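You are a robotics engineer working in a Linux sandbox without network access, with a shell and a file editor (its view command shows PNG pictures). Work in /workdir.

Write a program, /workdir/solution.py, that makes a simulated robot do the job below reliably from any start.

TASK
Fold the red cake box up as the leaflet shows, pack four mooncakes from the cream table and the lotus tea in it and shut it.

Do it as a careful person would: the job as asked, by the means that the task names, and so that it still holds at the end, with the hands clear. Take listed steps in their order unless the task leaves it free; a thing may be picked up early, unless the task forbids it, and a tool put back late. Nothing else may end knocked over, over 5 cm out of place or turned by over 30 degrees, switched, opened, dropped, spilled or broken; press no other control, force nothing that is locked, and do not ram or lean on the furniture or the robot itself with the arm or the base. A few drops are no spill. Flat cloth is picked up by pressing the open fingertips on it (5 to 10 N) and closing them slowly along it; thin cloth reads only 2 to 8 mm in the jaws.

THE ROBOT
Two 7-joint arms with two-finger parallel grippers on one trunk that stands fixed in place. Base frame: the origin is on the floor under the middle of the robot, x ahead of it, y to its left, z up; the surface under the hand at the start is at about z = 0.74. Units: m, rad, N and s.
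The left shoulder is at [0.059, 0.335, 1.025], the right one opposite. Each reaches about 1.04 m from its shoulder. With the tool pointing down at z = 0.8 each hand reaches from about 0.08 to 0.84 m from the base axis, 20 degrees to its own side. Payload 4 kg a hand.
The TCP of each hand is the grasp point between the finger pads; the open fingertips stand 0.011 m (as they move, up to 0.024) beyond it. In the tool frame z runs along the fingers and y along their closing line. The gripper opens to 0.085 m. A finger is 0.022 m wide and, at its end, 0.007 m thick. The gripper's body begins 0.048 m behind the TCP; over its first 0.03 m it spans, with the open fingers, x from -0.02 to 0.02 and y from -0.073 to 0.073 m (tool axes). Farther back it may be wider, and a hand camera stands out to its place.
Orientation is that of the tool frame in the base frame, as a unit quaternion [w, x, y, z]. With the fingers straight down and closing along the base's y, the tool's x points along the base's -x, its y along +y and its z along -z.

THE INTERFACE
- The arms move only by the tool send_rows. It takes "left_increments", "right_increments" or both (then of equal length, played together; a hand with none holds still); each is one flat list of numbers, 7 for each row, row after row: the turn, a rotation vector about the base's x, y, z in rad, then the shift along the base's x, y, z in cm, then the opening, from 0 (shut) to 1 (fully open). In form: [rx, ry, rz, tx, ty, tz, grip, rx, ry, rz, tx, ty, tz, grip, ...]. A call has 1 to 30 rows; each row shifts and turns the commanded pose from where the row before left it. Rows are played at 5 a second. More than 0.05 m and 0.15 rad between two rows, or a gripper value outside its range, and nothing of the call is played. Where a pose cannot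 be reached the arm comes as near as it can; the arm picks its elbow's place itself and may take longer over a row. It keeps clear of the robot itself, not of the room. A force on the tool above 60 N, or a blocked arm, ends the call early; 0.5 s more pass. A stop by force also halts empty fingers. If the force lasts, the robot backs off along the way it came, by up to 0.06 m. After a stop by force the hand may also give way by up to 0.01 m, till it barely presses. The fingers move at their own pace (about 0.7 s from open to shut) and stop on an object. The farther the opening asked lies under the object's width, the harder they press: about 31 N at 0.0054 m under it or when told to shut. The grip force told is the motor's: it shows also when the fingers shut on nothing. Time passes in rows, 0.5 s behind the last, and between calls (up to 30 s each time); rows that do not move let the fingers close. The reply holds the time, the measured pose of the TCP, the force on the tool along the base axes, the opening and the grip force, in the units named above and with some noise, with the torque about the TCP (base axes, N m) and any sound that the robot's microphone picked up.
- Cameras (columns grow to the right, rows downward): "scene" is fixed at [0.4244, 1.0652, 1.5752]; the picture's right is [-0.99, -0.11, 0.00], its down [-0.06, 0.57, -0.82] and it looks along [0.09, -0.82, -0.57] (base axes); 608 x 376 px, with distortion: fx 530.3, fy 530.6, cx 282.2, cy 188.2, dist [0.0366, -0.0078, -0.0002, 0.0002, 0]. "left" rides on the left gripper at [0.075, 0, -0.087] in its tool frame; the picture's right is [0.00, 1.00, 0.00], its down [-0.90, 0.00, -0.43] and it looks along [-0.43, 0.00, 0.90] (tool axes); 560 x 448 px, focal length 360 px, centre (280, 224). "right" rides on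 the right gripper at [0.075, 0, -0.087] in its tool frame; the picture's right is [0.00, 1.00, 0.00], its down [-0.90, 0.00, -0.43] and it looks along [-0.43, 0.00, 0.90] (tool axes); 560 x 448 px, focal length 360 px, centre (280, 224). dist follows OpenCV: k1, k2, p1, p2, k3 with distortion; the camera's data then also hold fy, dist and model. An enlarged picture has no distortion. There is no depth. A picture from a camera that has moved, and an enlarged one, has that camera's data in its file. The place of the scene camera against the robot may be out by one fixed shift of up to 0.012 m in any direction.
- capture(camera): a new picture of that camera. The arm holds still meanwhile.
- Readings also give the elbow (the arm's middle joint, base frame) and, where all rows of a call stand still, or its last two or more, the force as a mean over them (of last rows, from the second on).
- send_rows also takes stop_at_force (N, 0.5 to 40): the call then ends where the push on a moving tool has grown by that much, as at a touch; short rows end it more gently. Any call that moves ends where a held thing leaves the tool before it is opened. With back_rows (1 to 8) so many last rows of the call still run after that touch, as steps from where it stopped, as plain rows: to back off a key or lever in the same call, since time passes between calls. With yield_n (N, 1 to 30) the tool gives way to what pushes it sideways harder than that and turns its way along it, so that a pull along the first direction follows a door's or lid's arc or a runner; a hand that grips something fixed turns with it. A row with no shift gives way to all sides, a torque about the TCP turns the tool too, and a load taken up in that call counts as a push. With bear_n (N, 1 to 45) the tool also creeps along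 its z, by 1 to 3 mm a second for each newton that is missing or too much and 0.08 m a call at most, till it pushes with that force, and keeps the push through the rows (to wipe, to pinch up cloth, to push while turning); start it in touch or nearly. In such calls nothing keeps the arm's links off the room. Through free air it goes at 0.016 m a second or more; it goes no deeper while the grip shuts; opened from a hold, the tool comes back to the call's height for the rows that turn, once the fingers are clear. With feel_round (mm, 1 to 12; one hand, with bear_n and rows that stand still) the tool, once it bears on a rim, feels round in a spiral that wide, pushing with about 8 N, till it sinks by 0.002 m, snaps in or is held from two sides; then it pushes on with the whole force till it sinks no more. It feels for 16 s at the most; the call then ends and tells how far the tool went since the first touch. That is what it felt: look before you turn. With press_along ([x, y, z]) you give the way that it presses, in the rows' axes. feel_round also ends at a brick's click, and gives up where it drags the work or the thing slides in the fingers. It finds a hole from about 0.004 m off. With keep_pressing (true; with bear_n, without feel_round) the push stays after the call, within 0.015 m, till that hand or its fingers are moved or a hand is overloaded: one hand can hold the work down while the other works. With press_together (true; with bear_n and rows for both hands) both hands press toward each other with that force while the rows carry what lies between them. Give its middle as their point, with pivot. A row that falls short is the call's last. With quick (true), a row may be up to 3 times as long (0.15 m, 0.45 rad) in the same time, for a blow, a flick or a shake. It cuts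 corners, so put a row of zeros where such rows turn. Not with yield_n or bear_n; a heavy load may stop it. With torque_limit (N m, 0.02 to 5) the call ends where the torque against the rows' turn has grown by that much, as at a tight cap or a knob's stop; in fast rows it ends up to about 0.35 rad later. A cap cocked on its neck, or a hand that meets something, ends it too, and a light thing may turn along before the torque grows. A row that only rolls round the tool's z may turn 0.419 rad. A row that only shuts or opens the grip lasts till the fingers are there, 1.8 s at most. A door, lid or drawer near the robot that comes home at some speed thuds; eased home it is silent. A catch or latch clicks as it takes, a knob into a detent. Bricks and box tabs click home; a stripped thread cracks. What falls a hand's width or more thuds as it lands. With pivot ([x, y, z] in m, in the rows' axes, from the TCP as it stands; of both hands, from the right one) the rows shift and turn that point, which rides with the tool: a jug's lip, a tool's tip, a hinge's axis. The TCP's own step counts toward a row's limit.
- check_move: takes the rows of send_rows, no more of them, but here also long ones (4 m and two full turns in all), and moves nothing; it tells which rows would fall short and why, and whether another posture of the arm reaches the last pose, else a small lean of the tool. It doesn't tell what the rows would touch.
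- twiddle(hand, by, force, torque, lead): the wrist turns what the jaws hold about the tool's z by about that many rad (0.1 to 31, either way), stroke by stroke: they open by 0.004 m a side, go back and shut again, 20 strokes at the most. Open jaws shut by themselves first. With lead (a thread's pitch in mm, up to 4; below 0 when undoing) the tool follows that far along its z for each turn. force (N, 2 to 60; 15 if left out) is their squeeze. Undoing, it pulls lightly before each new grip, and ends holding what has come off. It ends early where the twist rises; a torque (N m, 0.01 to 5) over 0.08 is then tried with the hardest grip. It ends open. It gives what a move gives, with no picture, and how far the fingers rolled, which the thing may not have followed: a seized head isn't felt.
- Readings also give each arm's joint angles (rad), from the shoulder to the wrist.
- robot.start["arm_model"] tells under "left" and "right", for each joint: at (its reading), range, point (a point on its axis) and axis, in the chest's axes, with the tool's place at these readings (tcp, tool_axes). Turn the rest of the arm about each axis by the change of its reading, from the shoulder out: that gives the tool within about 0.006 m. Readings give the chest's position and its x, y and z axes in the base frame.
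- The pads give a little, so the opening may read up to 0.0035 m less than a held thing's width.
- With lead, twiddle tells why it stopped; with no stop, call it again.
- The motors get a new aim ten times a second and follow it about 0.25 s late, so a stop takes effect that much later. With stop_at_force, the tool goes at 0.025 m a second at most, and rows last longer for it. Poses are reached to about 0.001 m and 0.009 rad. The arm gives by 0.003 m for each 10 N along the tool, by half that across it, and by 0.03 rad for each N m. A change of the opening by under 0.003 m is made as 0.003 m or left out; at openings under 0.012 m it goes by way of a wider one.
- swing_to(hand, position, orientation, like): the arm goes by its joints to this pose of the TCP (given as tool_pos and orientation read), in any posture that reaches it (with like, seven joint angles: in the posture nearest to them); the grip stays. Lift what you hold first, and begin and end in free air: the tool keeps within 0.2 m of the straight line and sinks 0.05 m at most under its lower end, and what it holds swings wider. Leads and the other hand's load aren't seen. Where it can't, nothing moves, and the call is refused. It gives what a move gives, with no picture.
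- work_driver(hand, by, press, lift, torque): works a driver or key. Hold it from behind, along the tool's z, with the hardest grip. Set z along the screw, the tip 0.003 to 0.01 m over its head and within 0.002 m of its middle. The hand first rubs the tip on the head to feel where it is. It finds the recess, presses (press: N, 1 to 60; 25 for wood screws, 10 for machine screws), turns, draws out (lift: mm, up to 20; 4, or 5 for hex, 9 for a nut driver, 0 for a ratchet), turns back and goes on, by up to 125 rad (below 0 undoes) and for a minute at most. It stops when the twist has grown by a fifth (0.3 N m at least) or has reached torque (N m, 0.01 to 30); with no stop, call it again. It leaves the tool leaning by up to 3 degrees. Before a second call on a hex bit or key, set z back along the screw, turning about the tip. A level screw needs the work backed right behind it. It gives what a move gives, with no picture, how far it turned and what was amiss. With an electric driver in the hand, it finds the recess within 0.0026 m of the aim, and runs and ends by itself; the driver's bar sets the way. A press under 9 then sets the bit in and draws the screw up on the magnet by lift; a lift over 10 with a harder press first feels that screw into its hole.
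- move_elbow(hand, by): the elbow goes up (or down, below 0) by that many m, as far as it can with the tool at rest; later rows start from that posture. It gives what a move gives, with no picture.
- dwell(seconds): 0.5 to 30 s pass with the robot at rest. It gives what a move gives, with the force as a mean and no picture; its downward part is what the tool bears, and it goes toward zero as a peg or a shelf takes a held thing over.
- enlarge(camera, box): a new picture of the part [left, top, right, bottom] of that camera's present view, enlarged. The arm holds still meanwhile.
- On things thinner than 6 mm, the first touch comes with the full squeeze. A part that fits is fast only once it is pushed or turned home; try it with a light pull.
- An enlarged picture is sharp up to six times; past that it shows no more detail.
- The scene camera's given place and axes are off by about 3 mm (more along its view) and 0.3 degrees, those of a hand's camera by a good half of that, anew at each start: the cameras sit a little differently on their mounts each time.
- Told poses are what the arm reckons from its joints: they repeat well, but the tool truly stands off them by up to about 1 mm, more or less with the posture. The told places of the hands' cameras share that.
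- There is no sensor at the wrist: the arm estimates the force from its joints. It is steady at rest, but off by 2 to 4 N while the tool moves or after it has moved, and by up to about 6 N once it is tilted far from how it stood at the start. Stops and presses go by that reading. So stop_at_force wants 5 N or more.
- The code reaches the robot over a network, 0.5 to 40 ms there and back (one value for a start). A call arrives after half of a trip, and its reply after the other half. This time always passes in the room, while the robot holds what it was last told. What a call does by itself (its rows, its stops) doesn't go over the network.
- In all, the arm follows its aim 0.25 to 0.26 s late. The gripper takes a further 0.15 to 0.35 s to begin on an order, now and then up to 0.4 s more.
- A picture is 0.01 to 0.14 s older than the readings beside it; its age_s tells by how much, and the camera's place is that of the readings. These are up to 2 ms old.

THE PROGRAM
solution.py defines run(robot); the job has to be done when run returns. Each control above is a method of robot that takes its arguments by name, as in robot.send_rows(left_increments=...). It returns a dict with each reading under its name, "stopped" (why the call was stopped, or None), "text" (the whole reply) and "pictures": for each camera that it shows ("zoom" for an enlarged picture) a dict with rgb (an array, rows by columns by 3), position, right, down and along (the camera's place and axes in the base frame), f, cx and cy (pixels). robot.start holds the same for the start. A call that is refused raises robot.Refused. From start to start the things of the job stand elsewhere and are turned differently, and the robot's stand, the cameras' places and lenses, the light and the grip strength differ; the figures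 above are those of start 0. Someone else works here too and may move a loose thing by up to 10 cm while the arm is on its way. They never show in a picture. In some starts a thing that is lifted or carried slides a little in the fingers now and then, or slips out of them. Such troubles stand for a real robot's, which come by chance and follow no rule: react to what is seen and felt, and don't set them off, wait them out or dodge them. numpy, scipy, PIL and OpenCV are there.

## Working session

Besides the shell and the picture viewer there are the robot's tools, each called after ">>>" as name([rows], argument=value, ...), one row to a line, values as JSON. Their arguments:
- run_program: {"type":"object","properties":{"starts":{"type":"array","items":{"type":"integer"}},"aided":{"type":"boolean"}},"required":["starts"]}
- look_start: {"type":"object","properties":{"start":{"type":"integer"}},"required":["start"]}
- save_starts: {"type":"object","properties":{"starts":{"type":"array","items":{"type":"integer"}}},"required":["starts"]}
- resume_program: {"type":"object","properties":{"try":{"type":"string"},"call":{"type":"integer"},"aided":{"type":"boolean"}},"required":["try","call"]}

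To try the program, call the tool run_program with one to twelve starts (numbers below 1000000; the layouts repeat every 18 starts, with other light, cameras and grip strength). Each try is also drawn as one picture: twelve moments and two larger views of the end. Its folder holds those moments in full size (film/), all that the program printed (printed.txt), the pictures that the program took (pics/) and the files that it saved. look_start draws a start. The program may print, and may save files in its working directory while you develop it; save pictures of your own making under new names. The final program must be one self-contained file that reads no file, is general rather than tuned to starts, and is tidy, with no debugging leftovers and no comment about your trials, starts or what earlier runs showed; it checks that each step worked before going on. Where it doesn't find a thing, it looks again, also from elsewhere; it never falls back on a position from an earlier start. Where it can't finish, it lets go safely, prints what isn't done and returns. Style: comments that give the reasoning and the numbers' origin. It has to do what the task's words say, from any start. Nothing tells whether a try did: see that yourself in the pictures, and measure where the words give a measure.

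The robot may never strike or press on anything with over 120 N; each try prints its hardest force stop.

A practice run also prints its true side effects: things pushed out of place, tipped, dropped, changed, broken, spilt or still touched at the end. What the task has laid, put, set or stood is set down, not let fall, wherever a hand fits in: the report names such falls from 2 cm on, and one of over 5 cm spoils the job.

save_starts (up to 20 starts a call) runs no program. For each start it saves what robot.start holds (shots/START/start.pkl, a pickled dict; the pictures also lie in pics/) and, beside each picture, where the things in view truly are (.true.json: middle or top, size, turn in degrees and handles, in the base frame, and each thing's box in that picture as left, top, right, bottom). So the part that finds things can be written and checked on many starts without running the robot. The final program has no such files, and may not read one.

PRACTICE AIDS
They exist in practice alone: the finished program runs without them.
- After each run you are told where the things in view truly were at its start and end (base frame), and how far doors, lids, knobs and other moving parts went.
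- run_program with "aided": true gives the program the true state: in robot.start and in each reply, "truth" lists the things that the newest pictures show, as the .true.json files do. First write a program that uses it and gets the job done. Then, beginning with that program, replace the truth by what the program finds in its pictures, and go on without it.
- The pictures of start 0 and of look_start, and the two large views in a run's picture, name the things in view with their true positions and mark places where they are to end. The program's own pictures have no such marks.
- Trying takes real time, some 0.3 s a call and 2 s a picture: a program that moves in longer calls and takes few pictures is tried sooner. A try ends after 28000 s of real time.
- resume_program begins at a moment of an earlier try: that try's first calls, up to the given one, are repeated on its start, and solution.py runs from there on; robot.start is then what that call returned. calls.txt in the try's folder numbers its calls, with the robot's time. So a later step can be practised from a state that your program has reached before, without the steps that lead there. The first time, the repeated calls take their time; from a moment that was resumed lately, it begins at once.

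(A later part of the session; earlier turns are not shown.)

```bash
cd /workdir; cat src/70_pack.py src/80_shut.py; cat tools/build.py dev/full.py tools/log.sh
```

```text
# ------------------------------------------------------------------------------------------------
# Packing.

# The places keep 10 from each other and from where wings and flap come down; the tea's has more
# room. At the back the jaws close along Y and at the front along X, for there the open fingers fit.
# The back is filled first, and from the near side, so that no cake is carried over another.
Slot = namedtuple("Slot", "kind at axis room")
SLOTS = [Slot("cake", vec(-58, -30), 0, 12), Slot("cake", vec(0, -5), 0, 12),
         Slot("cake", vec(-54, 38), 90, 12), Slot("cake", vec(54, 38), 90, 12),
         Slot("tea", vec(59, -32), 0, 18)]
CAKE_WIDTH = 48.5             # as the jaws read it, above the gold cup that is 52 across and 5 high
TIP_HEIGHT = 10.0             # of the fingertips over a thing's foot, which is clear of that cup
# How far the jaws are asked under a thing's width. A cake dents from 7 N. This gives 1 to 2, which
# is enough for its weight; asked for more, the jaws may overshoot. The tea is rigid.
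SQUASH = {"cake": 0.9, "tea": 2.2}
CARRY = 64                    # a carried thing's foot, 13 over the walls
LANE = 170                    # X at which a hand passes between the lid and the leaflet


def slot_of(job, item):
    """The index of the slot in which the thing lies well, or None."""
    for k, slot in enumerate(SLOTS):
        if (item.kind == slot.kind and item.size == POSTURES[item.kind][0]
                and np.linalg.norm(job.local(item.at) - slot.at) < slot.room):
            return k
    return None


def choose_grip(job, hand, item):
    """The yaw at which the open fingers best fit beside the thing, and its width between them."""
    arms, at = job.arms, job.local(item.at)
    others = [job.local(o.at) for o in job.items if np.linalg.norm(o.at - item.at) > 35]
    walls = np.linspace(*FLOOR[[0, 1]], 30), np.linspace(*FLOOR[[1, 2]], 30)
    walls = np.vstack([*walls, -walls[0], -walls[1]])
    # With the camera away from the shoulder the hand can lean toward it without tilting the jaws.
    best = 180 * SIDE[hand] + bearing(item.at - SHOULDER[hand][:2]) - arms.frame.heading
    if item.kind == "tea":
        grips = [(best + wrap(item.heading - arms.frame.heading + 90 * k - best),
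                  item.size[1 - k % 2]) for k in range(4)]
    else:
        grips = [(best + a, CAKE_WIDTH) for a in range(-90, 91, 15)]

    def merit(grip):
        yaw, width = grip
        fingers = np.array([at + (spin(yaw) @ (x, y * (width / 2 + 20), 0))[:2]
                            for x in (-FINGER, 0, FINGER) for y in (-1, 1)])
        room = min([np.linalg.norm(fingers[:, None] - walls, axis=2).min() - 8]
                   + [np.linalg.norm(fingers - other, axis=1).min() - 30 for other in others])
        return min(room, 8) - 0.05 * abs(yaw - best) - 100 * (abs(yaw + arms.frame.heading) > 280)
    return max(grips, key=merit)


def by_pads(at, height, yaw, pitch, gap):
    """The pose with the pads over `at`, their lowest corners at this height, and the hand leaning
    by `pitch` away from its camera. They touch a thing about 8 behind the tips."""
    return pose((*at, height + 8 * cos(pitch) + FINGER * sin(pitch)), yaw, pitch * ray(yaw), gap,
                by=(0, 0, -8))


def plan_grip(job, hand, item, slot):
    """Place, yaw, pitch and width of the grip. The thing is set down with the pitch that it was
    taken with, so that it stands level, so that pitch has to reach both places."""
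    yaw, width = choose_grip(job, hand, item)
    at = job.local(item.at)
    for pitch in np.arange(np.interp(at[0], (170, 230), (0, 12)), 26, 2):      # off the leaflet
        ends = [job.arms.to_base(by_pads(p, TIP_HEIGHT, a, pitch, width))
                for p, a in ((at, yaw), (slot.at, (180 + slot.axis) * SIDE[hand]))]
        if all(np.abs(within_reach(hand, p) - p).max() < 2 for p in ends):
            break
    return at, yaw, pitch, width


def close_in(job, hand, item, slot):
    """Brings the open jaws just over the thing, and returns it as seen from there. Someone may
    shift it while the hand comes, so it has to be seen twice in one place. What has been shifted
    out of view, or is lost in glare, is looked for from higher up."""
    arms, height = job.arms, 120
    for _ in range(8):
        at, yaw, pitch, width = plan_grip(job, hand, item, slot)
        over = by_pads(at, height, yaw, pitch, width + 26)
        now = arms.now(hand)
        if now[2] > 250:
            # The other hand makes room, for the arms could meet over the box.
            arms.travel({hand: moved(over, z=now[2] - over[2] - 50),
                         OTHER[hand]: moved(WATCH[OTHER[hand]], y=-130 * SIDE[hand])})
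        elif np.linalg.norm(now[:2] - over[:2]) > 15:
            arms.move(hand, *[moved(p, z=max(CARRY - p[2], 0)) for p in (now, over)])
        arms.move(hand, over)
        job.items = [o for o in job.items if o is not item]
        seen = [o for o in job.note_items(job.view(hand)) if o.kind == item.kind
                and np.linalg.norm(o.at - item.at) < (130 if slot_of(job, o) is None else 35)]
        if not seen and height == 210:
            break
        if not seen:
            height = 210
            continue
        before, item = item, min(seen, key=lambda o: np.linalg.norm(o.at - item.at))
        print('   item %.0f' % height, item.kind, job.local(item.at), '%.0f' % item.heading, item.size, '%.2f' % item.match, 'yaw %.0f pitch %.0f' % (yaw, pitch), terr(job, item))
        turned = item.kind == "tea" and abs(sin(item.heading - before.heading)) > sin(15)
        if height != 120 and np.linalg.norm(item.at - before.at) < 6 and not turned:
            return item
        height = job.floor_at(item.at) + item.size[2] + 8
    raise Trouble(f"the {item.kind} is not where it was seen")


def take(job, hand, item, slot):
    """Grips the thing. Returns its place, the yaw and pitch of the hand, and the jaws' opening."""
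    arms = job.arms
    item = close_in(job, hand, item, slot)
    at, yaw, pitch, width = plan_grip(job, hand, item, slot)
    low = by_pads(at, job.floor_at(item.at) + TIP_HEIGHT, yaw, pitch, width + 26)
    above = moved(low, z=item.size[2] - 2)
    arms.move(hand, above)
    arms.move(hand, low, stop_at_force=6)
    # A fluted cake is narrower some ways round, so the jaws feel their way to it. They make no
    # steps under 3, so each closing starts from wider.
    for gap in width - SQUASH[item.kind] - 0.4 * np.arange(6):
        arms.move(hand, *[moved(low, gap=width + 8)] * 2)
        arms.move(hand, *[moved(low, gap=gap)] * 2)
        first = arms.gap(hand), arms.squeeze(hand)
        arms.wait(0.5)
        squeezes = []
        for _ in range(2):
            arms.wait(0.5)
            squeezes.append(arms.squeeze(hand))
        print('   grip %.1f: %.1f %.1f, %.1f' % (gap, *first, arms.gap(hand)), squeezes)
        if np.mean(squeezes) > 0.6:
            job.items = [o for o in job.items if o is not item]
            return item, yaw, pitch, gap
    arms.move(hand, low, low, low, above)
    raise Trouble(f"the jaws missed the {item.kind}")


def in_jaws(job, hand, kind):
    """A light grip may hardly be felt. Then the camera tells if the thing is between the pads."""
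    arms = job.arms
    if arms.squeeze(hand) > 0.8:
        return True
    view = job.view(hand)
    column, row = view.pixels(arms.frame.to_base(arms.tip(hand))).astype(int)
    print('   in jaws?', arms.squeeze(hand), view.tinge[kind][row - 20:row + 20, column - 20:column + 20].mean())
    # A held thing colours half of this patch or more.
    return view.tinge[kind][row - 20:row + 20, column - 20:column + 20].mean() > 0.3


def fetch(job, item, slot):
    arms = job.arms
    hand = "left" if job.local(item.at)[1] > 0 else "right"
    item, yaw, pitch, gap = take(job, hand, item, slot)
    at, place_yaw = job.local(item.at), (180 + slot.axis) * SIDE[hand]

    def aloft(at, yaw, pitch):
        return by_pads(at, CARRY + TIP_HEIGHT, yaw, pitch, gap)

    def set_down(at, floor, yaw):
        """A thing that has slid down in the fingers lands early, so the hand feels for it."""
        down = by_pads(at, floor + TIP_HEIGHT, yaw, pitch, gap)
        try:
            arms.move(hand, moved(down, z=35), step=18)
            arms.move(hand, down, stop_at_force=8)
        finally:
            say(job, 'down', hand)
            free = moved(arms.now(hand), gap=gap + 9)
            arms.move(hand, free, free, free, free, moved(free, z=70), step=25)

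    way = [aloft(at, yaw, pitch)]
    if at[1] < -HALF_Y - 30:                       # round the raised lid
        way += [aloft((LANE, min(at[1], -340) if at[0] < LANE - 20 else at[1]), place_yaw, 0),
                aloft((LANE, -90), place_yaw, 0), aloft((LANE - 30, slot.at[1]), place_yaw, pitch)]
    elif at[1] > HALF_Y + 40:
        way += [aloft((slot.at[0], HALF_Y + 40), place_yaw, pitch)]
    try:
        arms.move(hand, *way, aloft(slot.at, place_yaw, pitch), step=25)
    except Trouble:                                # the way is barred, so the thing goes back
        say(job, 'broke', hand)
        last = np.argmin([np.linalg.norm(p[:2] - arms.now(hand)[:2]) for p in way])
        arms.move(hand, *way[last::-1], step=25)
        set_down(at, job.floor_at(item.at), yaw)
        job.items.append(item)
        raise
    say(job, 'carried', hand)
    if not in_jaws(job, hand, item.kind):
        raise Trouble(f"the {item.kind} slipped out on the way")
    set_down(slot.at, CARD, place_yaw)


def next_move(job):
    """The thing to fetch next and its slot. What lies askew in the box is put right first; then
    come the cakes, those from the right hand's side for the back, and last the tea."""
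    loose = [item for item in job.items if slot_of(job, item) is None]
    for item in sorted(loose, key=lambda item: (not job.floor_at(item.at), item.kind == "tea",
                                                job.local(item.at)[1])):
        free = [slot for slot in SLOTS if slot.kind == item.kind
                and all(other is item or np.linalg.norm(job.local(other.at) - slot.at) > 52
                        for other in job.items)]
        if job.floor_at(item.at):
            free.sort(key=lambda slot: np.linalg.norm(job.local(item.at) - slot.at))
        if free:
            return item, free[0]
    return None


def search_table(job):
    """Forgets where things were seen outside the box, and looks the whole table over."""
    arms = job.arms
    job.items = [item for item in job.items if job.floor_at(item.at)]
    for x, y, lean in LOOKOUTS:
        arms.travel({hand: pose(arms.frame.from_base((x, y * SIDE[hand], TABLE + 370)),
                                -arms.frame.heading, (lean, 0)) for hand in HANDS})
        for hand in HANDS:
            job.note_items(job.view(hand))
    job.look({})


def pack(job):
    searches = 0
    for _ in range(12):
        if len({slot_of(job, item) for item in job.items} - {None}) == len(SLOTS):
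            return
        move = next_move(job)
        if move:
            job.attempt(fetch, *move)
            job.look({"back wall": (10, 70)})
        elif searches < 2:
            searches += 1
            search_table(job)
        else:
            break
        print('   items', *['%s%s%s%s' % (i.kind[0], job.local(i.at).round(), '' if i.size == POSTURES[i.kind][0] else i.size, terr(job, i)) for i in job.items])
    raise Trouble("not all of the cakes and the tea lie in the box")


# ------------------------------------------------------------------------------------------------
# Shutting. `wall` is the back wall's angle and `lid` the lid's against the table, so that the shut
# box has 90 and 180.

def lid_point(wall, lid, along, off):
    """In the back crease's plane: so far along the lid from its root, and so far off its middle."""
    return HINGE + WALL * ray(wall) + along * ray(lid) + off * behind(lid)


def tuck_lid(job):
    """The right hand's open fingers take back wall and lid over, one finger on each. The left hand
    stops the box from sliding, and then guides the flap in behind the front wall."""
    arms = job.arms
    back = Crease(arms, "back wall", "right", -180)
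    front = Crease(arms, "front wall", "left", 180)
    gap, clear = 70, ROUND + CARD / 2
    span = gap + 2 * ROUND

    def under(wall, lid, along):
        return back.tips(lid_point(wall, lid, along, clear) + ray(-69) * span / 2, 69, gap)

    def astride(wall, lid, push):
        lower = HINGE + 41 * ray(wall) + clear * behind(wall)
        root = lid_point(wall, lid, 0, clear - 2)
        ahead = (root - lower) @ ray(lid)
        upper = root + ray(lid) * (np.sqrt(ahead ** 2 + span ** 2 - np.sum((root - lower) ** 2))
                                   - ahead)
        return back.tips((upper + lower) / 2 - (push, 0), 180 - bearing(upper - lower) % 360, gap)

    def guide(u, z, lean):
        """The left jaws, 38 open, by their lower tip. That one is for the flap, the other for the
        lid: a right finger pressed end on curls, so it can't be trusted to bring the lid down."""
        return front.tips(vec(u, z) + ray(180 - lean) * (38 / 2 + ROUND), lean, 38)

    rest = min(job.angles["back wall"], 37) - 6
    first = under(rest, rest, 150)
    arms.travel({"left": front.tips((45, 75), 65, 0), "right": moved(first, y=-70, z=110)})
    arms.go({"left": [front.tips((u, 43), 65, 0) for u in (20, 6)],
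             "right": [moved(first, y=-60), first]})
    back.move(under(38, 50, 140), under(44, 70, 125), under(50, 92, 100), step=14)
    say(job, 'under')
    back.move(*[astride(*p) for p in ((47, 115, 0), (65, 116, 0), (80, 118, 3), (90, 120, 5),
                                      (90, 135, 5), (90, 150, 4), (90, 163, 3))], step=8, degrees=4)
    say(job, 'over')
    # The lid now stands between 157 and 165 degrees. The inner finger comes down on it and sets it
    # to 162, so that the outer one meets the flap halfway up and pushes it till it hangs straight.
    front.move(front.tips((50, 50), 65, 0), guide(50, 80, 65), guide(35, 115, 18),
               guide(22, 110, 18), step=15)
    say(job, 'left off'); peek(job)
    front.move(guide(22, 83, 18), step=6)
    say(job, 'press'); peek(job)
    front.move(guide(2, 83, 18), guide(-12, 77, 23), step=5, stop_at_force=14)
    say(job, 'flap'); peek(job)
    # The flap's edge passes the wall's top at 166. At 171 it is 15 inside, and the finger is down
    # on that top.
    arms.go({"left": [guide(-11, 66, 23)], "right": [astride(90, 168, 3)]}, step=3)
    say(job, 'down'); peek(job)
    arms.go({"left": [guide(-9, 57, 23)], "right": [astride(90, 175, 3)]}, step=3)
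    say(job, 'down2'); peek(job)
    front.move(guide(13, 60, 23), step=6)
    say(job, 'out'); peek(job)
    arms.go({"left": [guide(12, 25, 38)], "right": [astride(90, 182, 3)]}, step=5)
    say(job, 'shut'); peek(job)
    arms.wait(HOLD)
    front.move(guide(16, 65, 38), step=10)
    back.move(*[astride(90, lid, -3) for lid in (180, 176, 170)],
              moved(astride(90, 170, -3), y=-20, z=60), step=8)


def press_lid(job):
    """Once the flap is in, a fingertip on the lid's front edge brings it flush with the walls."""
    spot = pose((0, HALF_Y - 24, WALL + CARD), 180, (0, 35), by=(0, -ROUND, 0))
    job.arms.travel({"left": moved(spot, y=15, z=50)})
    job.arms.move("left", moved(spot, z=35), moved(spot, z=-2), step=6, stop_at_force=15)
    say(job, 'pressed'); peek(job)
    job.arms.wait(HOLD)
    job.arms.move("left", moved(spot, z=30), step=8)


def lid_angle(job):
    """How far the lid has come over. From above a last gap would not show, so the hands look at
    the box from both ends, low down."""
    job.angles["lid"] = 60
    job.look({"back wall": (20, 92), "lid": (0, 92)})
    if job.angles["back wall"] + job.angles["lid"] > 120:
        job.arms.travel({hand: pose((0, 200 * SIDE[hand], 200), 270 * SIDE[hand],
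                                    (0, 45 * SIDE[hand])) for hand in HANDS})
        fit, frame = CardFit([job.view(hand) for hand in HANDS]), job.arms.frame
        for _ in range(3):
            for name, low in (("lid", 30), ("back wall", 60)):
                job.angles[name] = fit.angle(frame, job.angles, name, low, 92)
            frame = fit.place(frame, job.angles, 4)
        report(job, ("lid", "back wall", "flap"), 'slant')
    return job.angles["back wall"] + job.angles["lid"]


def shut(job):
    angle = 0
    for _ in range(5):
        job.attempt(tuck_lid if angle < 171 else press_lid)
        angle = lid_angle(job)
        if angle > 177:                            # the pictures tell it to a degree or two
            return
        job.look({})
    raise Trouble("the lid does not stay shut")


# ------------------------------------------------------------------------------------------------

STEPS = [("laying the blank out", lay_out),
         ("side walls", fold_sides),
         ("front ears", lambda job: fold_ears(job, "front")),
         ("front wall", fold_front),
         ("back ears", lambda job: fold_ears(job, "back")),
         ("back wall", fold_back_wall),
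         ("wings and flap", fold_lid_flaps),
         ("raising the lid", raise_back),
         ("packing", pack),
         ("shutting", shut)]


def run(robot):
    job = Job(robot)
    for k, (_, step) in enumerate(STEPS):
        try:
            step(job)
        except Trouble as trouble:
            print(f"Giving up, as {trouble}. Not done: {', '.join(name for name, _ in STEPS[k:])}.")
            break
    else:
        print("The box is folded, packed and shut.")
    job.attempt(Job.stand_back)


"""build.py main.py [run state] -> solution.py with dev hook"""
import sys,glob,os
s=''.join(open(f).read() for f in sorted(glob.glob('/workdir/src/*.py')))
if len(sys.argv)>1:
    s+=open('/workdir/dev/hook.py').read(); st=None
    if len(sys.argv)>2:
        st=[l.split(' ',1)[1] for l in open(f'/workdir/runs/{sys.argv[2]}/states.txt') if l.split()[0]==sys.argv[3]][-1]
        print('resume at call',eval(st)['n'])
    s+=f'STATE={st}\nFROM={(sys.argv[3] if st else None)!r}\nSTOP={os.environ.get("STOP")!r}\n'+open(sys.argv[1]).read()
else:
    import re
    s=''.join(l for l in s.splitlines(True) if not re.match(r"\s*(say\(|peek\(|report\(|print\('   |first = arms.gap)",l)).rstrip()+'\n'
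open('/workdir/solution.py','w').write(s); compile(s,'s','exec')
NAMES='laid sides ears front bears wall flaps back packed shut'.split()
def run(robot):
    job=restore(robot,STATE) if STATE else Job(Proxy(robot))
    first=NAMES.index(FROM)+1 if STATE else 0
    for name,(what,step) in list(zip(NAMES,STEPS))[first:]:
        try: step(job); dump(job,name)
        except Trouble as e:
            print('GIVE UP',what,e); builtins.print('GIVE UP',what,e); say(job); peek(job); el(job); break
        if name==STOP: break
    else: builtins.print('DONE')
    job.attempt(Job.stand_back)
#!/bin/bash
# usage: log.sh [width] [grep -v pattern] [grep pattern]   (all starts of the newest try)
n=$(ls /workdir/runs | tail -1 | cut -d_ -f1); date +%T
for d in /workdir/runs/${n}_*; do echo "#### $(basename $d)"; grep -Ev "${2:-zzzz}" $d/log.txt | grep -E "${3:-.}" | cut -c1-${1:-170}; tail -3 $d/printed.txt 2>/dev/null | cut -c1-250; done
```

```bash
cd /workdir; cat src/30_sight.py; ls runs | tail -30; ls view | tail; ls start0/pics
```

```text
# ------------------------------------------------------------------------------------------------
# Seeing. There is no depth, so things are found by drawing their known shapes into a picture and
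# shifting them till they cover their own colour best.

def ramp(value, low, high):
    return np.clip((value - low) / (high - low), 0, 1)


def climb(score, start, steps, halvings):
    """Pattern search for the highest score, with steps that are halved as it closes in."""
    best, top = np.array(start, float), score(start)
    for k in range(halvings + 1):
        moves = [sign * row for row in np.diag(steps) / 2 ** k for sign in (1, -1)]
        for _ in range(12):
            before = top
            for move in moves:
                value = score(best + move)
                if value > top:
                    best, top = best + move, value
            if top == before:
                break
    return best, top


# What the shut gripper hides from its own camera, in focal lengths from the picture's centre.
OWN_HAND = np.array(both_ways([(0.065, 0.065), (0.125, 0.11), (0.145, 0.295), (0.33, 0.295),
                               (1.2, 0.88), (1.2, 1.2)]))


class View:
    """One picture of a hand's camera. `white` is the table's colour in that camera."""

    def __init__(self, picture, white=None, jaws_shut=True):
        self.axes = np.array([picture["right"], picture["down"], picture["along"]], float)
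        self.eye = np.array(picture["position"]) * 1000
        self.f, self.centre = picture["f"], vec(picture["cx"], picture["cy"]) - 0.5
        rgb = cv2.GaussianBlur(picture["rgb"].astype(np.float32), (0, 0), 0.7)
        if white is None:
            green = rgb[..., 1]
            white = np.median(rgb[green >= np.percentile(green, 60)], axis=0)
        self.white = white
        r, g, b = np.moveaxis(rgb * (white.mean() / white).astype(np.float32), -1, 0)
        self.grey = g
        # Colour ratios do not depend on the light's strength. Against a grey table the card has
        # red 0.5 and yellow 0, a cake red 0.25 and yellow 0.3, and the tea red -0.35.
        red, yellow = (r - g) / (r + g + 10), (g - b) / (g + b + 10)
        self.card = ramp(red, 0.12, 0.32) * (1 - ramp(yellow, 0.06, 0.16))
        self.colour = {"cake": ramp(red, 0.03, 0.11) * ramp(yellow, 0.08, 0.18),
                       "tea": ramp(-red, 0.07, 0.2)}
        # Glare and shade leave only a tinge, too faint to find a thing by but good to outline it.
        self.tinge = {"cake": ramp(red, 0.03, 0.07) * (1 - self.card * ramp(red, 0.28, 0.36)),
                      "tea": ramp(-red, 0.055, 0.09)}
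        # The grippers are nearly black and may hide anything, so such pixels count neither way.
        self.clear = np.float32(ramp(np.maximum(r, g), 0.18 * white.mean(), 0.3 * white.mean()))
        if jaws_shut:
            for image in (self.clear, self.card):
                cv2.fillPoly(image, [np.int32(self.centre + self.f * OWN_HAND)], 0)

    def pixels(self, points):
        p = (points - self.eye) @ self.axes.T
        return self.centre + self.f * p[..., :2] / np.maximum(p[..., 2:], 20)

    def ground(self, pixel, height):
        """The point at this height over the table that is seen at the pixel."""
        ray = np.r_[(np.asarray(pixel) - self.centre) / self.f, 1] @ self.axes
        return self.eye + ray * (TABLE + height - self.eye[2]) / min(ray[2], -0.05)

    def evidence(self, share):
        return (share - (1 - share) * self.clear).astype(np.float32)

    def paint(self, canvas, points, value):
        corners = np.round(self.pixels(points) * 16).astype(np.int32)
        cv2.fillPoly(canvas, [corners], value, cv2.LINE_8, 4)

    def draw_card(self, shape, frame):
        """Where the card should look red: the faces turned to the camera, less the cut edges that
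        point up, which are brown. These edges show an ear against the red floor behind it."""
        canvas = np.zeros(self.grey.shape, np.uint8)
        edges = []
        for name, (points, normal) in shape.items():
            points, normal = frame.to_base(points), frame.axes @ normal
            skin = normal * CARD / 2 * np.sign(normal @ (self.eye - points[0]))
            self.paint(canvas, points + skin, 1)
            free = name.endswith(("side", "ear", "wing", "flap", "inner wall"))
            if free and abs(normal[2]) < 0.8:
                middle = points[:, 2].mean()
                    if min(a[2], b[2]) > middle and abs(a[2] - b[2]) < np.linalg.norm(a - b) / 2:
                        edges.append(np.array([a + skin, b + skin, b - skin, a - skin]))
        for edge in edges:
            self.paint(canvas, edge, 0)
        return canvas


def covered(evidence, canvas):
    return cv2.mean(evidence, canvas)[0] * cv2.countNonZero(canvas)


class CardFit:
    """Fits the card's place and the angles of its creases to some views."""

    def __init__(self, views):
        self.views = views
        self.evidence = [cv2.GaussianBlur(v.evidence(v.card), (0, 0), 0.8) for v in views]

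    def score(self, shape, frame):
        return sum(covered(e, v.draw_card(shape, frame)) for v, e in zip(self.views, self.evidence))

    def place(self, frame, angles, step=16):
        shape = card_shape(angles)
        # One degree moves the card's outline by about 3 mm.
        best, _ = climb(lambda p: self.score(shape, Frame(*p)), frame.place,
                        [step, step, step / 3], int(np.log2(step / 0.25)))
        return Frame(*best)

    def disagreement(self, frame, angles):
        """By how much each view sees the card beside the mean of them all."""
        shape = card_shape(angles)
        shifts = [climb(lambda d: covered(e, v.draw_card(shape, Frame(*frame.place + np.r_[d, 0]))),
                        (0, 0), (2, 2), 3)[0] for v, e in zip(self.views, self.evidence)]
        mean = np.mean(shifts, axis=0)
        return np.clip(shifts - mean, -5, 5)

    def search(self):
        """The flat blank, wherever it lies: its area's middle is 68 mm from the floor's."""
        view = max(self.views, key=lambda v: v.card.sum())
        count, _, stats, middles = cv2.connectedComponentsWithStats(np.uint8(view.card > 0.5))
        if count < 2:
            return Frame()
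        middle = view.ground(middles[1 + np.argmax(stats[1:, cv2.CC_STAT_AREA])], CARD)
        shape = card_shape({})
        guesses = [vec(*(middle + spin(a) @ vec(0, 68, 0))[:2], a) for a in range(-180, 180, 20)]
        fits = [climb(lambda p: self.score(shape, Frame(*p)), g, [40, 40, 10], 1) for g in guesses]
        return self.place(Frame(*max(fits, key=lambda fit: fit[1])[0]), {})

    def angle(self, frame, angles, name, low, high):
        def score(angle):
            return self.score(card_shape({**angles, name: angle}), frame)
        rough = max(np.arange(low, high + 1, 3), key=score)
        return float(max(rough + np.arange(-2, 2.1, 0.5), key=score))

    def quality(self, frame, angles):
        """The share of the drawn card that is red indeed, where no gripper hides it."""
        shape = card_shape(angles)
        red = told = 0
        for view in self.views:
            canvas = view.draw_card(shape, frame)
            card = np.maximum(view.card, np.maximum(*view.colour.values()))
            red += covered(card, canvas)
            told += covered(np.maximum(card, view.clear), canvas)
        return red / max(told, 5000)


def table_edge(views):
    """x of the table's front edge, or None. It runs across the robot's front, and is the farthest
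    sharp line that crosses the whole of a view."""
    xs, ys = np.arange(220.0, 520.0), np.arange(-600.0, 600.0, 4)
    grid = np.stack([*np.meshgrid(xs, ys, indexing="ij"), np.full((len(xs), len(ys)), TABLE)], -1)
    steps = []
    for view in views:
        uv = view.pixels(grid).astype(np.float32)
        free = view.clear * (1 - cv2.dilate(view.card, np.ones((9, 9))))
        grey, free = (cv2.remap(np.float32(image), uv[..., 0], uv[..., 1], cv2.INTER_LINEAR)
                      for image in (np.log(view.grey + 5), free))
        step = grey[3:] - grey[:-3]
        steps.append(np.ma.array(step, mask=np.minimum(free[3:], free[:-3]) < 0.95))
    step = np.ma.concatenate(steps, axis=1)
    strength = np.abs(np.ma.median(step, axis=1).filled(0)) * (step.count(axis=1) > 60)
    lines = np.flatnonzero(strength > 0.025)      # grain and soft shadows stay under 0.01
    if len(lines) == 0:
        return None
    first = max(lines[-1] - 4, 0)
    return xs[first + np.argmax(strength[first:lines[-1] + 1])] + 1.5


# What is packed, as measured in pictures: cakes 52 across and 27 high, the tea 50 x 40 x 28. Each
# way that a thing can lie is (length, width, height); the first is the usual one.
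POSTURES = {"cake": [(52, 52, 27), (52, 27, 52)], "tea": [(50, 40, 28), (50, 28, 40), (40, 28, 50)]}
Item = namedtuple("Item", "kind at heading size match whole")


def corners(kind, size):
    if kind == "tea":
        unit = [(x, y, z) for x in (-1, 1) for y in (-1, 1) for z in (-1, 1)]
    else:
        ring = [(cos(a), sin(a)) for a in range(0, 360, 20)]
        flat = size == POSTURES["cake"][0]
        unit = [(c, s, k) if flat else (c, k, s) for c, s in ring for k in (-1, 1)]
    return (np.array(unit) + UP) * size / 2


def fit_item(view, kind, blob, floor):
    """The place, heading and posture in which the thing's outline fits the blob best."""
    evidence = cv2.GaussianBlur(view.evidence(np.maximum(blob, 0.8 * view.tinge[kind])), (0, 0), 1)
    middle = np.argwhere(blob > 0.5).mean(axis=0)[::-1]

    def outline(points, place):
        canvas = np.zeros(blob.shape, np.uint8)
        uv = view.pixels(Frame(*place).to_base(points + UP * floor))
        cv2.fillConvexPoly(canvas, cv2.convexHull(np.int32(np.round(uv * 16))), 1, cv2.LINE_8, 4)
        return canvas

    # Of a thing that the picture's border or the gripper cuts off, the posture can't be told.
    rim = cv2.dilate(blob, np.ones((7, 7))) - blob
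    whole = blob[2:-2, 2:-2].sum() == blob.sum() and (rim * view.clear).sum() > 0.9 * rim.sum()
    fits = []
    for size in POSTURES[kind] if whole else POSTURES[kind][:1]:
        points, at = corners(kind, size), view.ground(middle, floor + size[2] / 2)[:2]

        def score(place):
            return covered(evidence, outline(points, place))
        start = max((vec(*at, a) for a in range(0, 180, 15)), key=score)
        place, top = climb(score, start, [4, 4, 8], 3)
        # An odd posture has to fit clearly better than the usual one.
        fits.append((top / blob.sum() - 0.08 * (size != POSTURES[kind][0]), place, size))
    match, place, size = max(fits, key=lambda fit: fit[0])
    return Item(kind, place[:2], place[2], size, match, whole)


def blobs(view, kind):
    """The patches of a thing's colour that are as large as it, each with where it is."""
    mask = np.uint8(view.colour[kind] > 0.5)
    if kind == "tea":
        # Glare may wash out much of its glossy top, so a mere tinge counts within 15 of its colour.
        span = int(30 * view.f / (view.eye[2] - TABLE))
        mask |= cv2.dilate(mask, np.ones((span, span))) & (view.tinge[kind] > 0.5)
    # Opening removes the card's thin brown edges; the hull fills print, pattern and glare.
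    mask = cv2.morphologyEx(mask, cv2.MORPH_CLOSE, np.ones((3, 3)))
    mask = cv2.morphologyEx(mask, cv2.MORPH_OPEN, np.ones((4, 4)))
    for contour in cv2.findContours(mask, cv2.RETR_EXTERNAL, cv2.CHAIN_APPROX_NONE)[0]:
        at = view.ground(contour[:, 0].mean(axis=0), 14)
        scale = view.f / max((at - view.eye) @ view.axes[2], 20)       # px per mm
        # Beyond the hands' reach stand other tables, whose things are not ours.
        if not (250 < at[0] < 1020 and abs(at[1]) < 650):
            continue
        parts = [contour[:, 0]]
        # From above either thing covers about 2100 mm2. Cakes that touch make one larger patch,
        # whose rim is shared out among the points that lie deepest in it.
        if kind == "cake" and 3600 < cv2.contourArea(cv2.convexHull(contour)) / scale ** 2 < 16000:
            depth = cv2.distanceTransform(cv2.drawContours(0 * mask, [contour], 0, 1, -1),
                                          cv2.DIST_L2, 5)
            middles = []
            while depth.max() > 17 * scale:
                middles.append(cv2.minMaxLoc(depth)[3])
                cv2.circle(depth, middles[-1], int(44 * scale), 0, -1)
            if len(middles) > 1:
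                nearest = np.linalg.norm(contour - middles, axis=2).argmin(axis=1)
                parts = [parts[0][nearest == k] for k in set(nearest)]
        for hull in map(cv2.convexHull, parts):
            if 900 < cv2.contourArea(hull) / scale ** 2 < 4200:
                yield (cv2.fillConvexPoly(np.zeros(mask.shape, np.float32), hull, 1),
                       view.ground(hull[:, 0].mean(axis=0), 14))


def find_items(view, floor_at=lambda point: 0):
    """Cakes and tea in a view. `floor_at` tells how high over the table a thing there stands."""
    items = [fit_item(view, kind, blob, floor_at(at))
             for kind in POSTURES for blob, at in blobs(view, kind)]
    return [item for item in items if item.match > 0.4]
076_start14
076_start15
076_start16
076_start4
076_start5
076_start7
076_start8
076_start9
077_start15
078_start15
078_start16
078_start8
079_start1
079_start11
079_start15
079_start17
079_start2
079_start3
079_start4
079_start5
079_start6
079_start8
080_start17
081_start107
081_start108
081_start118
081_start121
081_start133
081_start142
082_start5
a.png
b.png
m.png
000_left.json
000_left.png
000_right.json
000_right.png
000_scene.json
000_scene.png
```

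```bash
cd /workdir; ls pics | head -30; ls dev | head -80; ls runs/082_start5; cat runs/082_start5/log.txt | cut -c1-200 | head -60
```

```text
crease.py
e1.py
e2.py
e3.py
e4.py
final_a.py
full.py
g1.py
g2.py
g3.py
g4.py
g5.py
g6.py
g7.py
hook.py
kin.py
lib0.py
lib1.py
m1.py
m2.py
m3.py
p1.py
p2.py
p3.py
s1.py
s2.py
s3.py
s4.py
s5.py
s6.py
s7.py
s8.py
s9.py
src_070
src_076
src_081
survey.py
t1.py
calls.txt
film
film.png
joints.txt
log.txt
looks.txt
pics
printed.txt
solution.py
states.txt
truth.txt
   bite [24.4 -1.4] [41.1  0.4] [16.8  3.5] [   1.8 -197.3    6.9] [-1.9  1.1 31.3]
  first   #172 r [   0.4 -328.9   17.2] F[0.2 0.5 2. ] g0.0/28
   bite [21.8 -2.3] [39.4  0.7] [17.6  4.1] [   1.8 -195.7    6.8] [-0.4  2.  31.8]
  tab     #179 l [   1.9 -195.8    6.7] F[-0.4  2.6 32. ] g0.0/26 r [  -0.3 -359.4   90.5] F[1.  0.2 0.6] g0.0/28
   peek #180 [-0.7  0.3] (0, 0) bw=-0 l=0 f=25 fs=89 fw=0 fbe=91 ns=89 nw=0 nbe=90
  grip    #187 l [  1.3 -26.8   6.9] F[-3.1  0.8 25.7] g0.0/26 r [  -1.5 -309.4   18.6] F[0.2 2.2 1. ] g2.8/30
   peek #188 [0.3 0.3] (0, 0) fw=89 wt=92 iw=87 bw=0 f=50 fs=89 fbe=91 ns=89 nbe=90
  top     #190 l [  2.1 -27.7   6.9] F[-1.7 -0.2 24.4] g0.0/26 r [ -1.1 -50.1 229.2] F[  2.8  -4.6 -11.7] g3.2/31
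   peek #191 [ 1.3 -0.7] (0, 0) fw=89 wt=92 iw=87 bw=91 l=11 f=-4 fs=89 fbe=91 ns=89 nbe=90
  flat    #194 l [  2.  -28.7   7. ] F[ 0.4 -1.9 23.3] g0.0/26 r [  -0.4 -312.2   20.5] F[-2.3 -1.4  2.3] g3.2/31
   peek #195 [ 1.4 -1.7] (0, 0) fw=89 wt=92 iw=87 bw=1 f=50 fs=89 fbe=91 ns=89 nbe=90
  free    #197 l [  2.  -28.6   7. ] F[ 0.2 -1.7 23.3] g0.0/26 r [  -1.7 -372.9  105.8] F[-1.7  1.4 -1.3] g34.4/0
   peek #198 [ 1.4 -1.7] (0, 0) fw=89 wt=92 iw=87 bw=3 f=26 fs=89 fbe=91 ns=89 nbe=90
look #202 t=381 p7 [609.4  64.7  -0.4] err[ 2.4 -0.3 -0.4] bw=2/? f=26/26 (fs 89)
== wall #202 t=381 real 778
   bite [29.5 -0.8] [40.9 -0.8] [18.   5.6] [  31.2 -226.9    6.8] [ 1.  -0.6 26. ]
  first   #213 r [-149.7 -242.7   15.5] F[-16.5  -1.7   0.5] g0.0/26
   bite [28.3 -1.1] [39.6 -0.6] [15.8  4.8] [  32.2 -226.9    6.8] [ 0.8 -0.6 26.1]
   over 160 aim 164 is 160.1 [-27.   11.4] [-1.8 -0.8  4.8] [608.8  65.   -0.4]
look #224 t=425 p9 [609.8  63.7  -0.4] err[ 1.8 -1.3 -0.4] bw=4/4 (fs 89) nw=91/92
   bite [28.6 -4.9] [38.4 -0.4] [18.1  1.7] [ -30.5 -226.5    7. ] [-0.8  2.4 33. ]
  first   #235 r [ 139.7 -241.4   18. ] F[0.1 0.9 1.1] g0.0/28
   bite [29.9 -5.1] [39.4 -0.1] [17.2  2.2] [ -28.9 -226.5    6.8] [-1.7  2.4 33.3]
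   over 160 aim 164 is 158.3 [-26.5  12.1] [0.2 0.1 6.1] [606.8  63.5  -0.4]
   over 160 aim 167 is 160.1 [-27.   11.3] [ 0.3 -0.2  6.2] [606.8  63.5  -0.4]
look #247 t=470 p11 [609.5  64.2  -0.8] err[1.5 0.2 0.2] bw=4/? (fs 89) fw=92/94
   over 116 aim 120 is 114.0 [-10.1  26.4] [ 1.  -4.5  2.7] [609.5  64.2  -0.8]
   over 116 aim 123 is 118.2 [-11.9  25.4] [ 0.9 -4.2  2.9] [609.5  64.2  -0.8]
   off [('left', array([-2.2, -1.1,  1.7])), ('right', array([-2.4,  0.9, -0. ]))]
look #265 t=502 p13 [610.   63.7  -0.9] err[ 2.  -0.3  0.1] bw=4/? f=71/69 (fs 89)
== flaps #265 t=502 real 1022
  grip    #271 l [61.3  9.7  5.8] F[-1.3  1.4 22.6] g0.0/26 r [-101.9 -184.    26.3] F[-2.3  0.3 -0.5] g2.8/31
  top     #272 l [61.5  9.7  5.8] F[-0.6  1.1 22.1] g0.0/26 r [-101.9  -76.7  101.3] F[-5.  -5.8  4.5] g3.2/31
look #278 t=534 p15 [611.   62.7  -0.7] err[ 3.  -1.3 -0.7] bw=40/? (fs 89)
== back #278 t=534 real 1091
```

```bash
cd /workdir; find . -iname "*leaf*" | head; ls -la pics view; cat dev/hook.py | head -90
```

```text
pics:
total 8
drwxr-xr-x  2 agent agent 4096 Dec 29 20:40 .
drwxr-xr-x 10 agent agent 4096 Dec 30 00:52 ..

view:
total 5796
drwxr-xr-x  2 agent agent    4096 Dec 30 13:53 .
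drwxr-xr-x 10 agent agent    4096 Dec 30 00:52 ..
-rw-r--r--  1 agent agent 1428033 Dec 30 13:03 a.png
-rw-r--r--  1 agent agent 2638460 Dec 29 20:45 b.png
-rw-r--r--  1 agent agent 1851545 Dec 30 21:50 m.png
import builtins, time
_log=open('log.txt','w'); _jl=open('joints.txt','w')
def print(*a): builtins.print(*a,file=_log,flush=True)
np.set_printoptions(precision=1,suppress=True,linewidth=200)
class Proxy:
    def __init__(s,robot,n=0): s._r=robot; s.n=n; s.T={}; s.start=robot.start; s.Refused=robot.Refused; s.pics=0; s.clock=0; s.things=[]; s.tclock=-1
    def __getattr__(s,name):
        f=getattr(s._r,name)
        def g(**k):
            r=f(**k); s.n+=1; s.clock=r.get('clock',s.clock)
            if name=='capture':
                s.pics+=1; builtins.print(repr((s.pics,k['camera'],[t for t in r.get('truth',[]) if t['name'] in('mooncake','lotus tea','red cake box')])),file=open('truth.txt','a'))
                for t in r.get('truth',[]):
                    if t['name'].startswith('red cake box'): s.T[t['name'].replace('red cake box ','').replace('left','far').replace('right','near').replace('lid wing','wing').replace('lid flap','flap')]=t
                new=[t for t in r.get('truth',[]) if t['name'] in('mooncake','lotus tea')]
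                s.things=new+[t for t in s.things if s.clock-s.tclock<1 and all(np.linalg.norm(np.subtract(t['centre'],u['centre']))>.01 for u in new)]; s.tclock=s.clock
            if 'left_joint angles' in r: builtins.print(s.n,name[:4],*[np.round(np.degrees(r[h+'_joint angles'])).astype(int) for h in HANDS],file=_jl,flush=True)
            x=[l for l in r['text'].split('\n') if l.strip() and not l.startswith(('left_','right_','chest','clock')) and 'joints allow' not in l and 'stops so far' not in l]
            if name!='capture' and (x or r['stopped']): print('   !! #%d t=%.1f'%(s.n,s.clock),str(x or r['stopped'])[:230])
            return r
        return g
def short(n): return ''.join(w[0] for w in n.split())
def report(job,names=(),tag='look'):
    R=job.robot; b=R.T.get('red cake box'); s='%s #%d t=%.0f p%d %s'%(tag,R.n,R.clock,R.pics,job.arms.frame.place)
    if b: s+=' err%s'%(job.arms.frame.place-vec(b['centre'][0]*1000,b['centre'][1]*1000,wrap(b['yaw']-180)))
    for n in PANELS:
        t=R.T.get(n,{}).get('now')
        if n in names: s+=' %s=%.0f/%s'%(short(n),job.angles[n],'%.0f'%t if t is not None else '?')
        elif t is not None and abs(t-job.angles[n])>4: s+=' (%s %.0f)'%(short(n),t)
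    print(s)
    if b: builtins.print(repr(dict(n=R.n,pics=R.pics,place=job.arms.frame.place.tolist(),angles=dict(job.angles),box=[b['centre'],b['yaw']],true={n:t.get('now') for n,t in R.T.items()},names=list(names),white={h:np.array(job.white[h]).tolist() for h in HANDS})),file=open('looks.txt','a'))
_look=Job.look
def look(job,unknown,*a,**k):
    job.robot.T={}; r=_look(job,unknown,*a,**k); report(job,unknown); return r
Job.look=look
def say(job,t='',hs=HANDS):
    a=job.arms
    print('  %-7s #%d'%(t,job.robot.n),*['%s %s F%s g%.1f/%.0f'%(h[0],a.tip(h),a.force(h),a.gap(h),a.squeeze(h)) for h in ([hs] if isinstance(hs,str) else hs)])
def peek(job,t=''):
    R=job.robot; R.T={}
    for c in PEEK: R.capture(camera=c)
    b=R.T.get('red cake box'); print('   peek #%d'%R.n,b and job.arms.frame.from_base(np.array(b['centre'])*1000)[:2],b and (round(wrap(b['yaw']-180-job.arms.frame.heading)),b['tilt']),*['%s=%.0f'%(short(n),R.T[n]['now']) for n in PANELS if 'now' in R.T.get(n,{})])
PEEK=['scene']
def dump(job,name):
    st=dict(n=job.robot.n,place=job.arms.frame.place.tolist(),aim={h:job.arms.aim[h].tolist() for h in HANDS},white={h:np.array(job.white[h]).tolist() for h in HANDS},angles={k:float(v) for k,v in job.angles.items()},edge=float(job.edge),cam=job.camera_error.tolist(),items=[(i.kind,i.at.tolist(),float(i.heading),i.size,float(i.match),bool(i.whole)) for i in job.items])
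    builtins.print(name,repr(st),file=open('states.txt','a')); print('== %s #%d t=%.0f real %.0f'%(name,job.robot.n,job.robot.clock,time.time()-T0))
def restore(robot,st):
    job=Job(Proxy(robot,st['n'])); job.arms.frame=Frame(*st['place']); job.arms.aim={h:np.array(v) for h,v in st['aim'].items()}
    job.white={h:np.array(v) for h,v in st['white'].items()}; job.angles=st['angles']; job.edge=st['edge']; job.camera_error=np.array(st.get('cam',np.zeros((2,2))))
    job.items=[Item(k,np.array(a),h,s,m,True) for k,a,h,s,m,*_ in st['items']]; return job
T0=time.time()
def terr(job,item):
    T=[t for t in job.robot.things if (t['name']=='mooncake')==(item.kind=='cake')]
    if not T: return ''
    t=min(T,key=lambda t:np.linalg.norm(np.array(t['centre'][:2])*1000-item.at))
    return 'err%s'%(item.at-np.array(t['centre'][:2])*1000)+(' %.0f'%((item.heading-t['yaw']+90)%180-90) if item.kind=='tea' else '')+(' tilt%d'%t['tilt'] if t['tilt'] else '')
def el(job):
    s=job.arms.state; print(*['%s elbow %s q %s'%(h,np.array(s[h+'_elbow'])*1000,np.round(np.array(s[h+'_joint angles'])*57.3)) for h in HANDS])
_in_jaws=in_jaws
def in_jaws(job,hand,kind):
    arms=job.arms; view=job.view(hand); column,row=view.pixels(arms.frame.to_base(arms.tip(hand))).astype(int)
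    print('   jawcam',kind,column,row,'%.2f'%view.tinge[kind][row-20:row+20,column-20:column+20].mean())
    return _in_jaws(job,hand,kind)
```

View /workdir/start0/pics/000_scene.png

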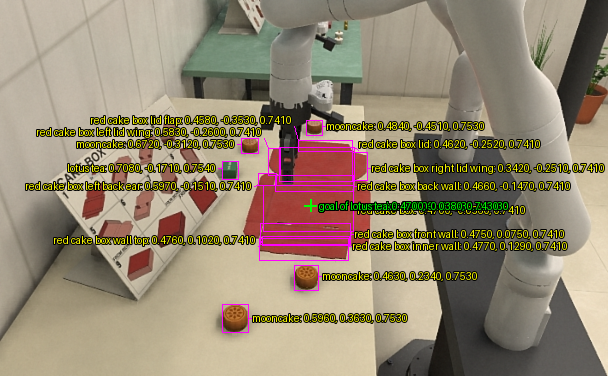

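View /workdir/view/b.png

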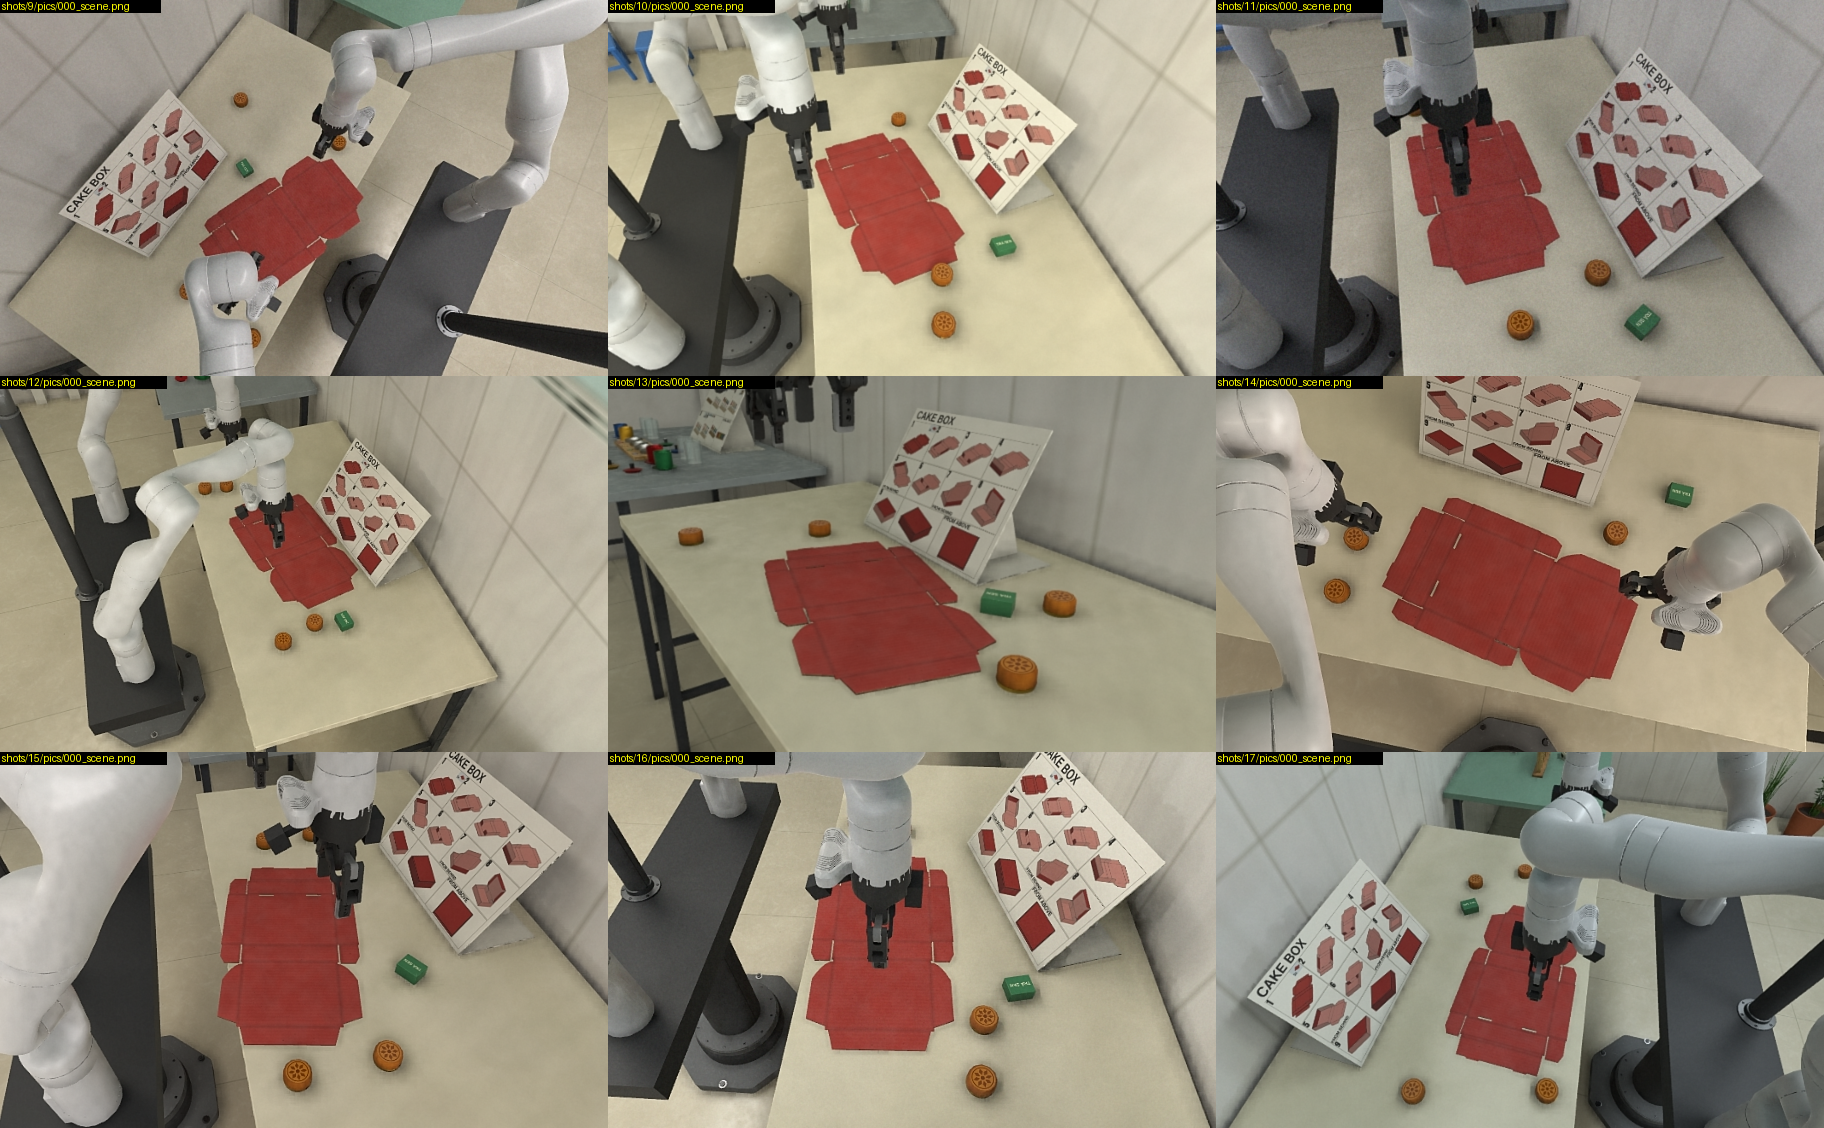

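```bash
cd /workdir; grep -h "Trouble in" runs/0[67]*/log.txt runs/08*/printed.txt runs/08*/log.txt 2>/dev/null | cut -c1-130 | sed -E 's/[0-9]+(\.[0-9]+)?/N/g' | sort | uniq -c | sort -rn | head -40; grep -l "slipped out on the way" runs/*/log.txt runs/*/printed.txt; for d in runs/081*; do echo $d; cat $d/printed.txt | cut -c1-200; done
```

```text
     32 Trouble in fold_panel: a pose was out of reach
     15 Trouble in fetch: the jaws missed the cake
      9 Trouble in fetch: the tea is not where it was seen
      6 Trouble in fold_panel: the finger did not find the card's edge
      4 Trouble in press_lid: stopped in row N (left hand): the force on the tool passed its limit at N N (the readings are from after t
      4 Trouble in fold_panel: stopped in row N (right hand): the force on the tool changed by as much as was asked; the commanded pose no
      3 Trouble in fetch: stopped in row N (right hand): the force on the tool changed by as much as was asked; the commanded pose now lie
      3 Trouble in fetch: stopped in row N (left hand): the held thing left the tool; the commanded pose is now the measured one
      2 Trouble in fetch: the cake is not where it was seen
      1 Trouble in tuck_lid: stopped in row N (left hand): the force on the tool passed its limit at N N (the readings are from after th
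      1 Trouble in stand_back: a pose was out of reach
      1 Trouble in fetch: the cake slipped out on the way
      1 Trouble in fetch: a pose was out of reach
runs/076_start9/log.txt
runs/081_start107
The box is folded, packed and shut.
runs/081_start108
The box is folded, packed and shut.
runs/081_start118
The box is folded, packed and shut.
runs/081_start121
The box is folded, packed and shut.
runs/081_start133
The box is folded, packed and shut.
runs/081_start142
The box is folded, packed and shut.
```

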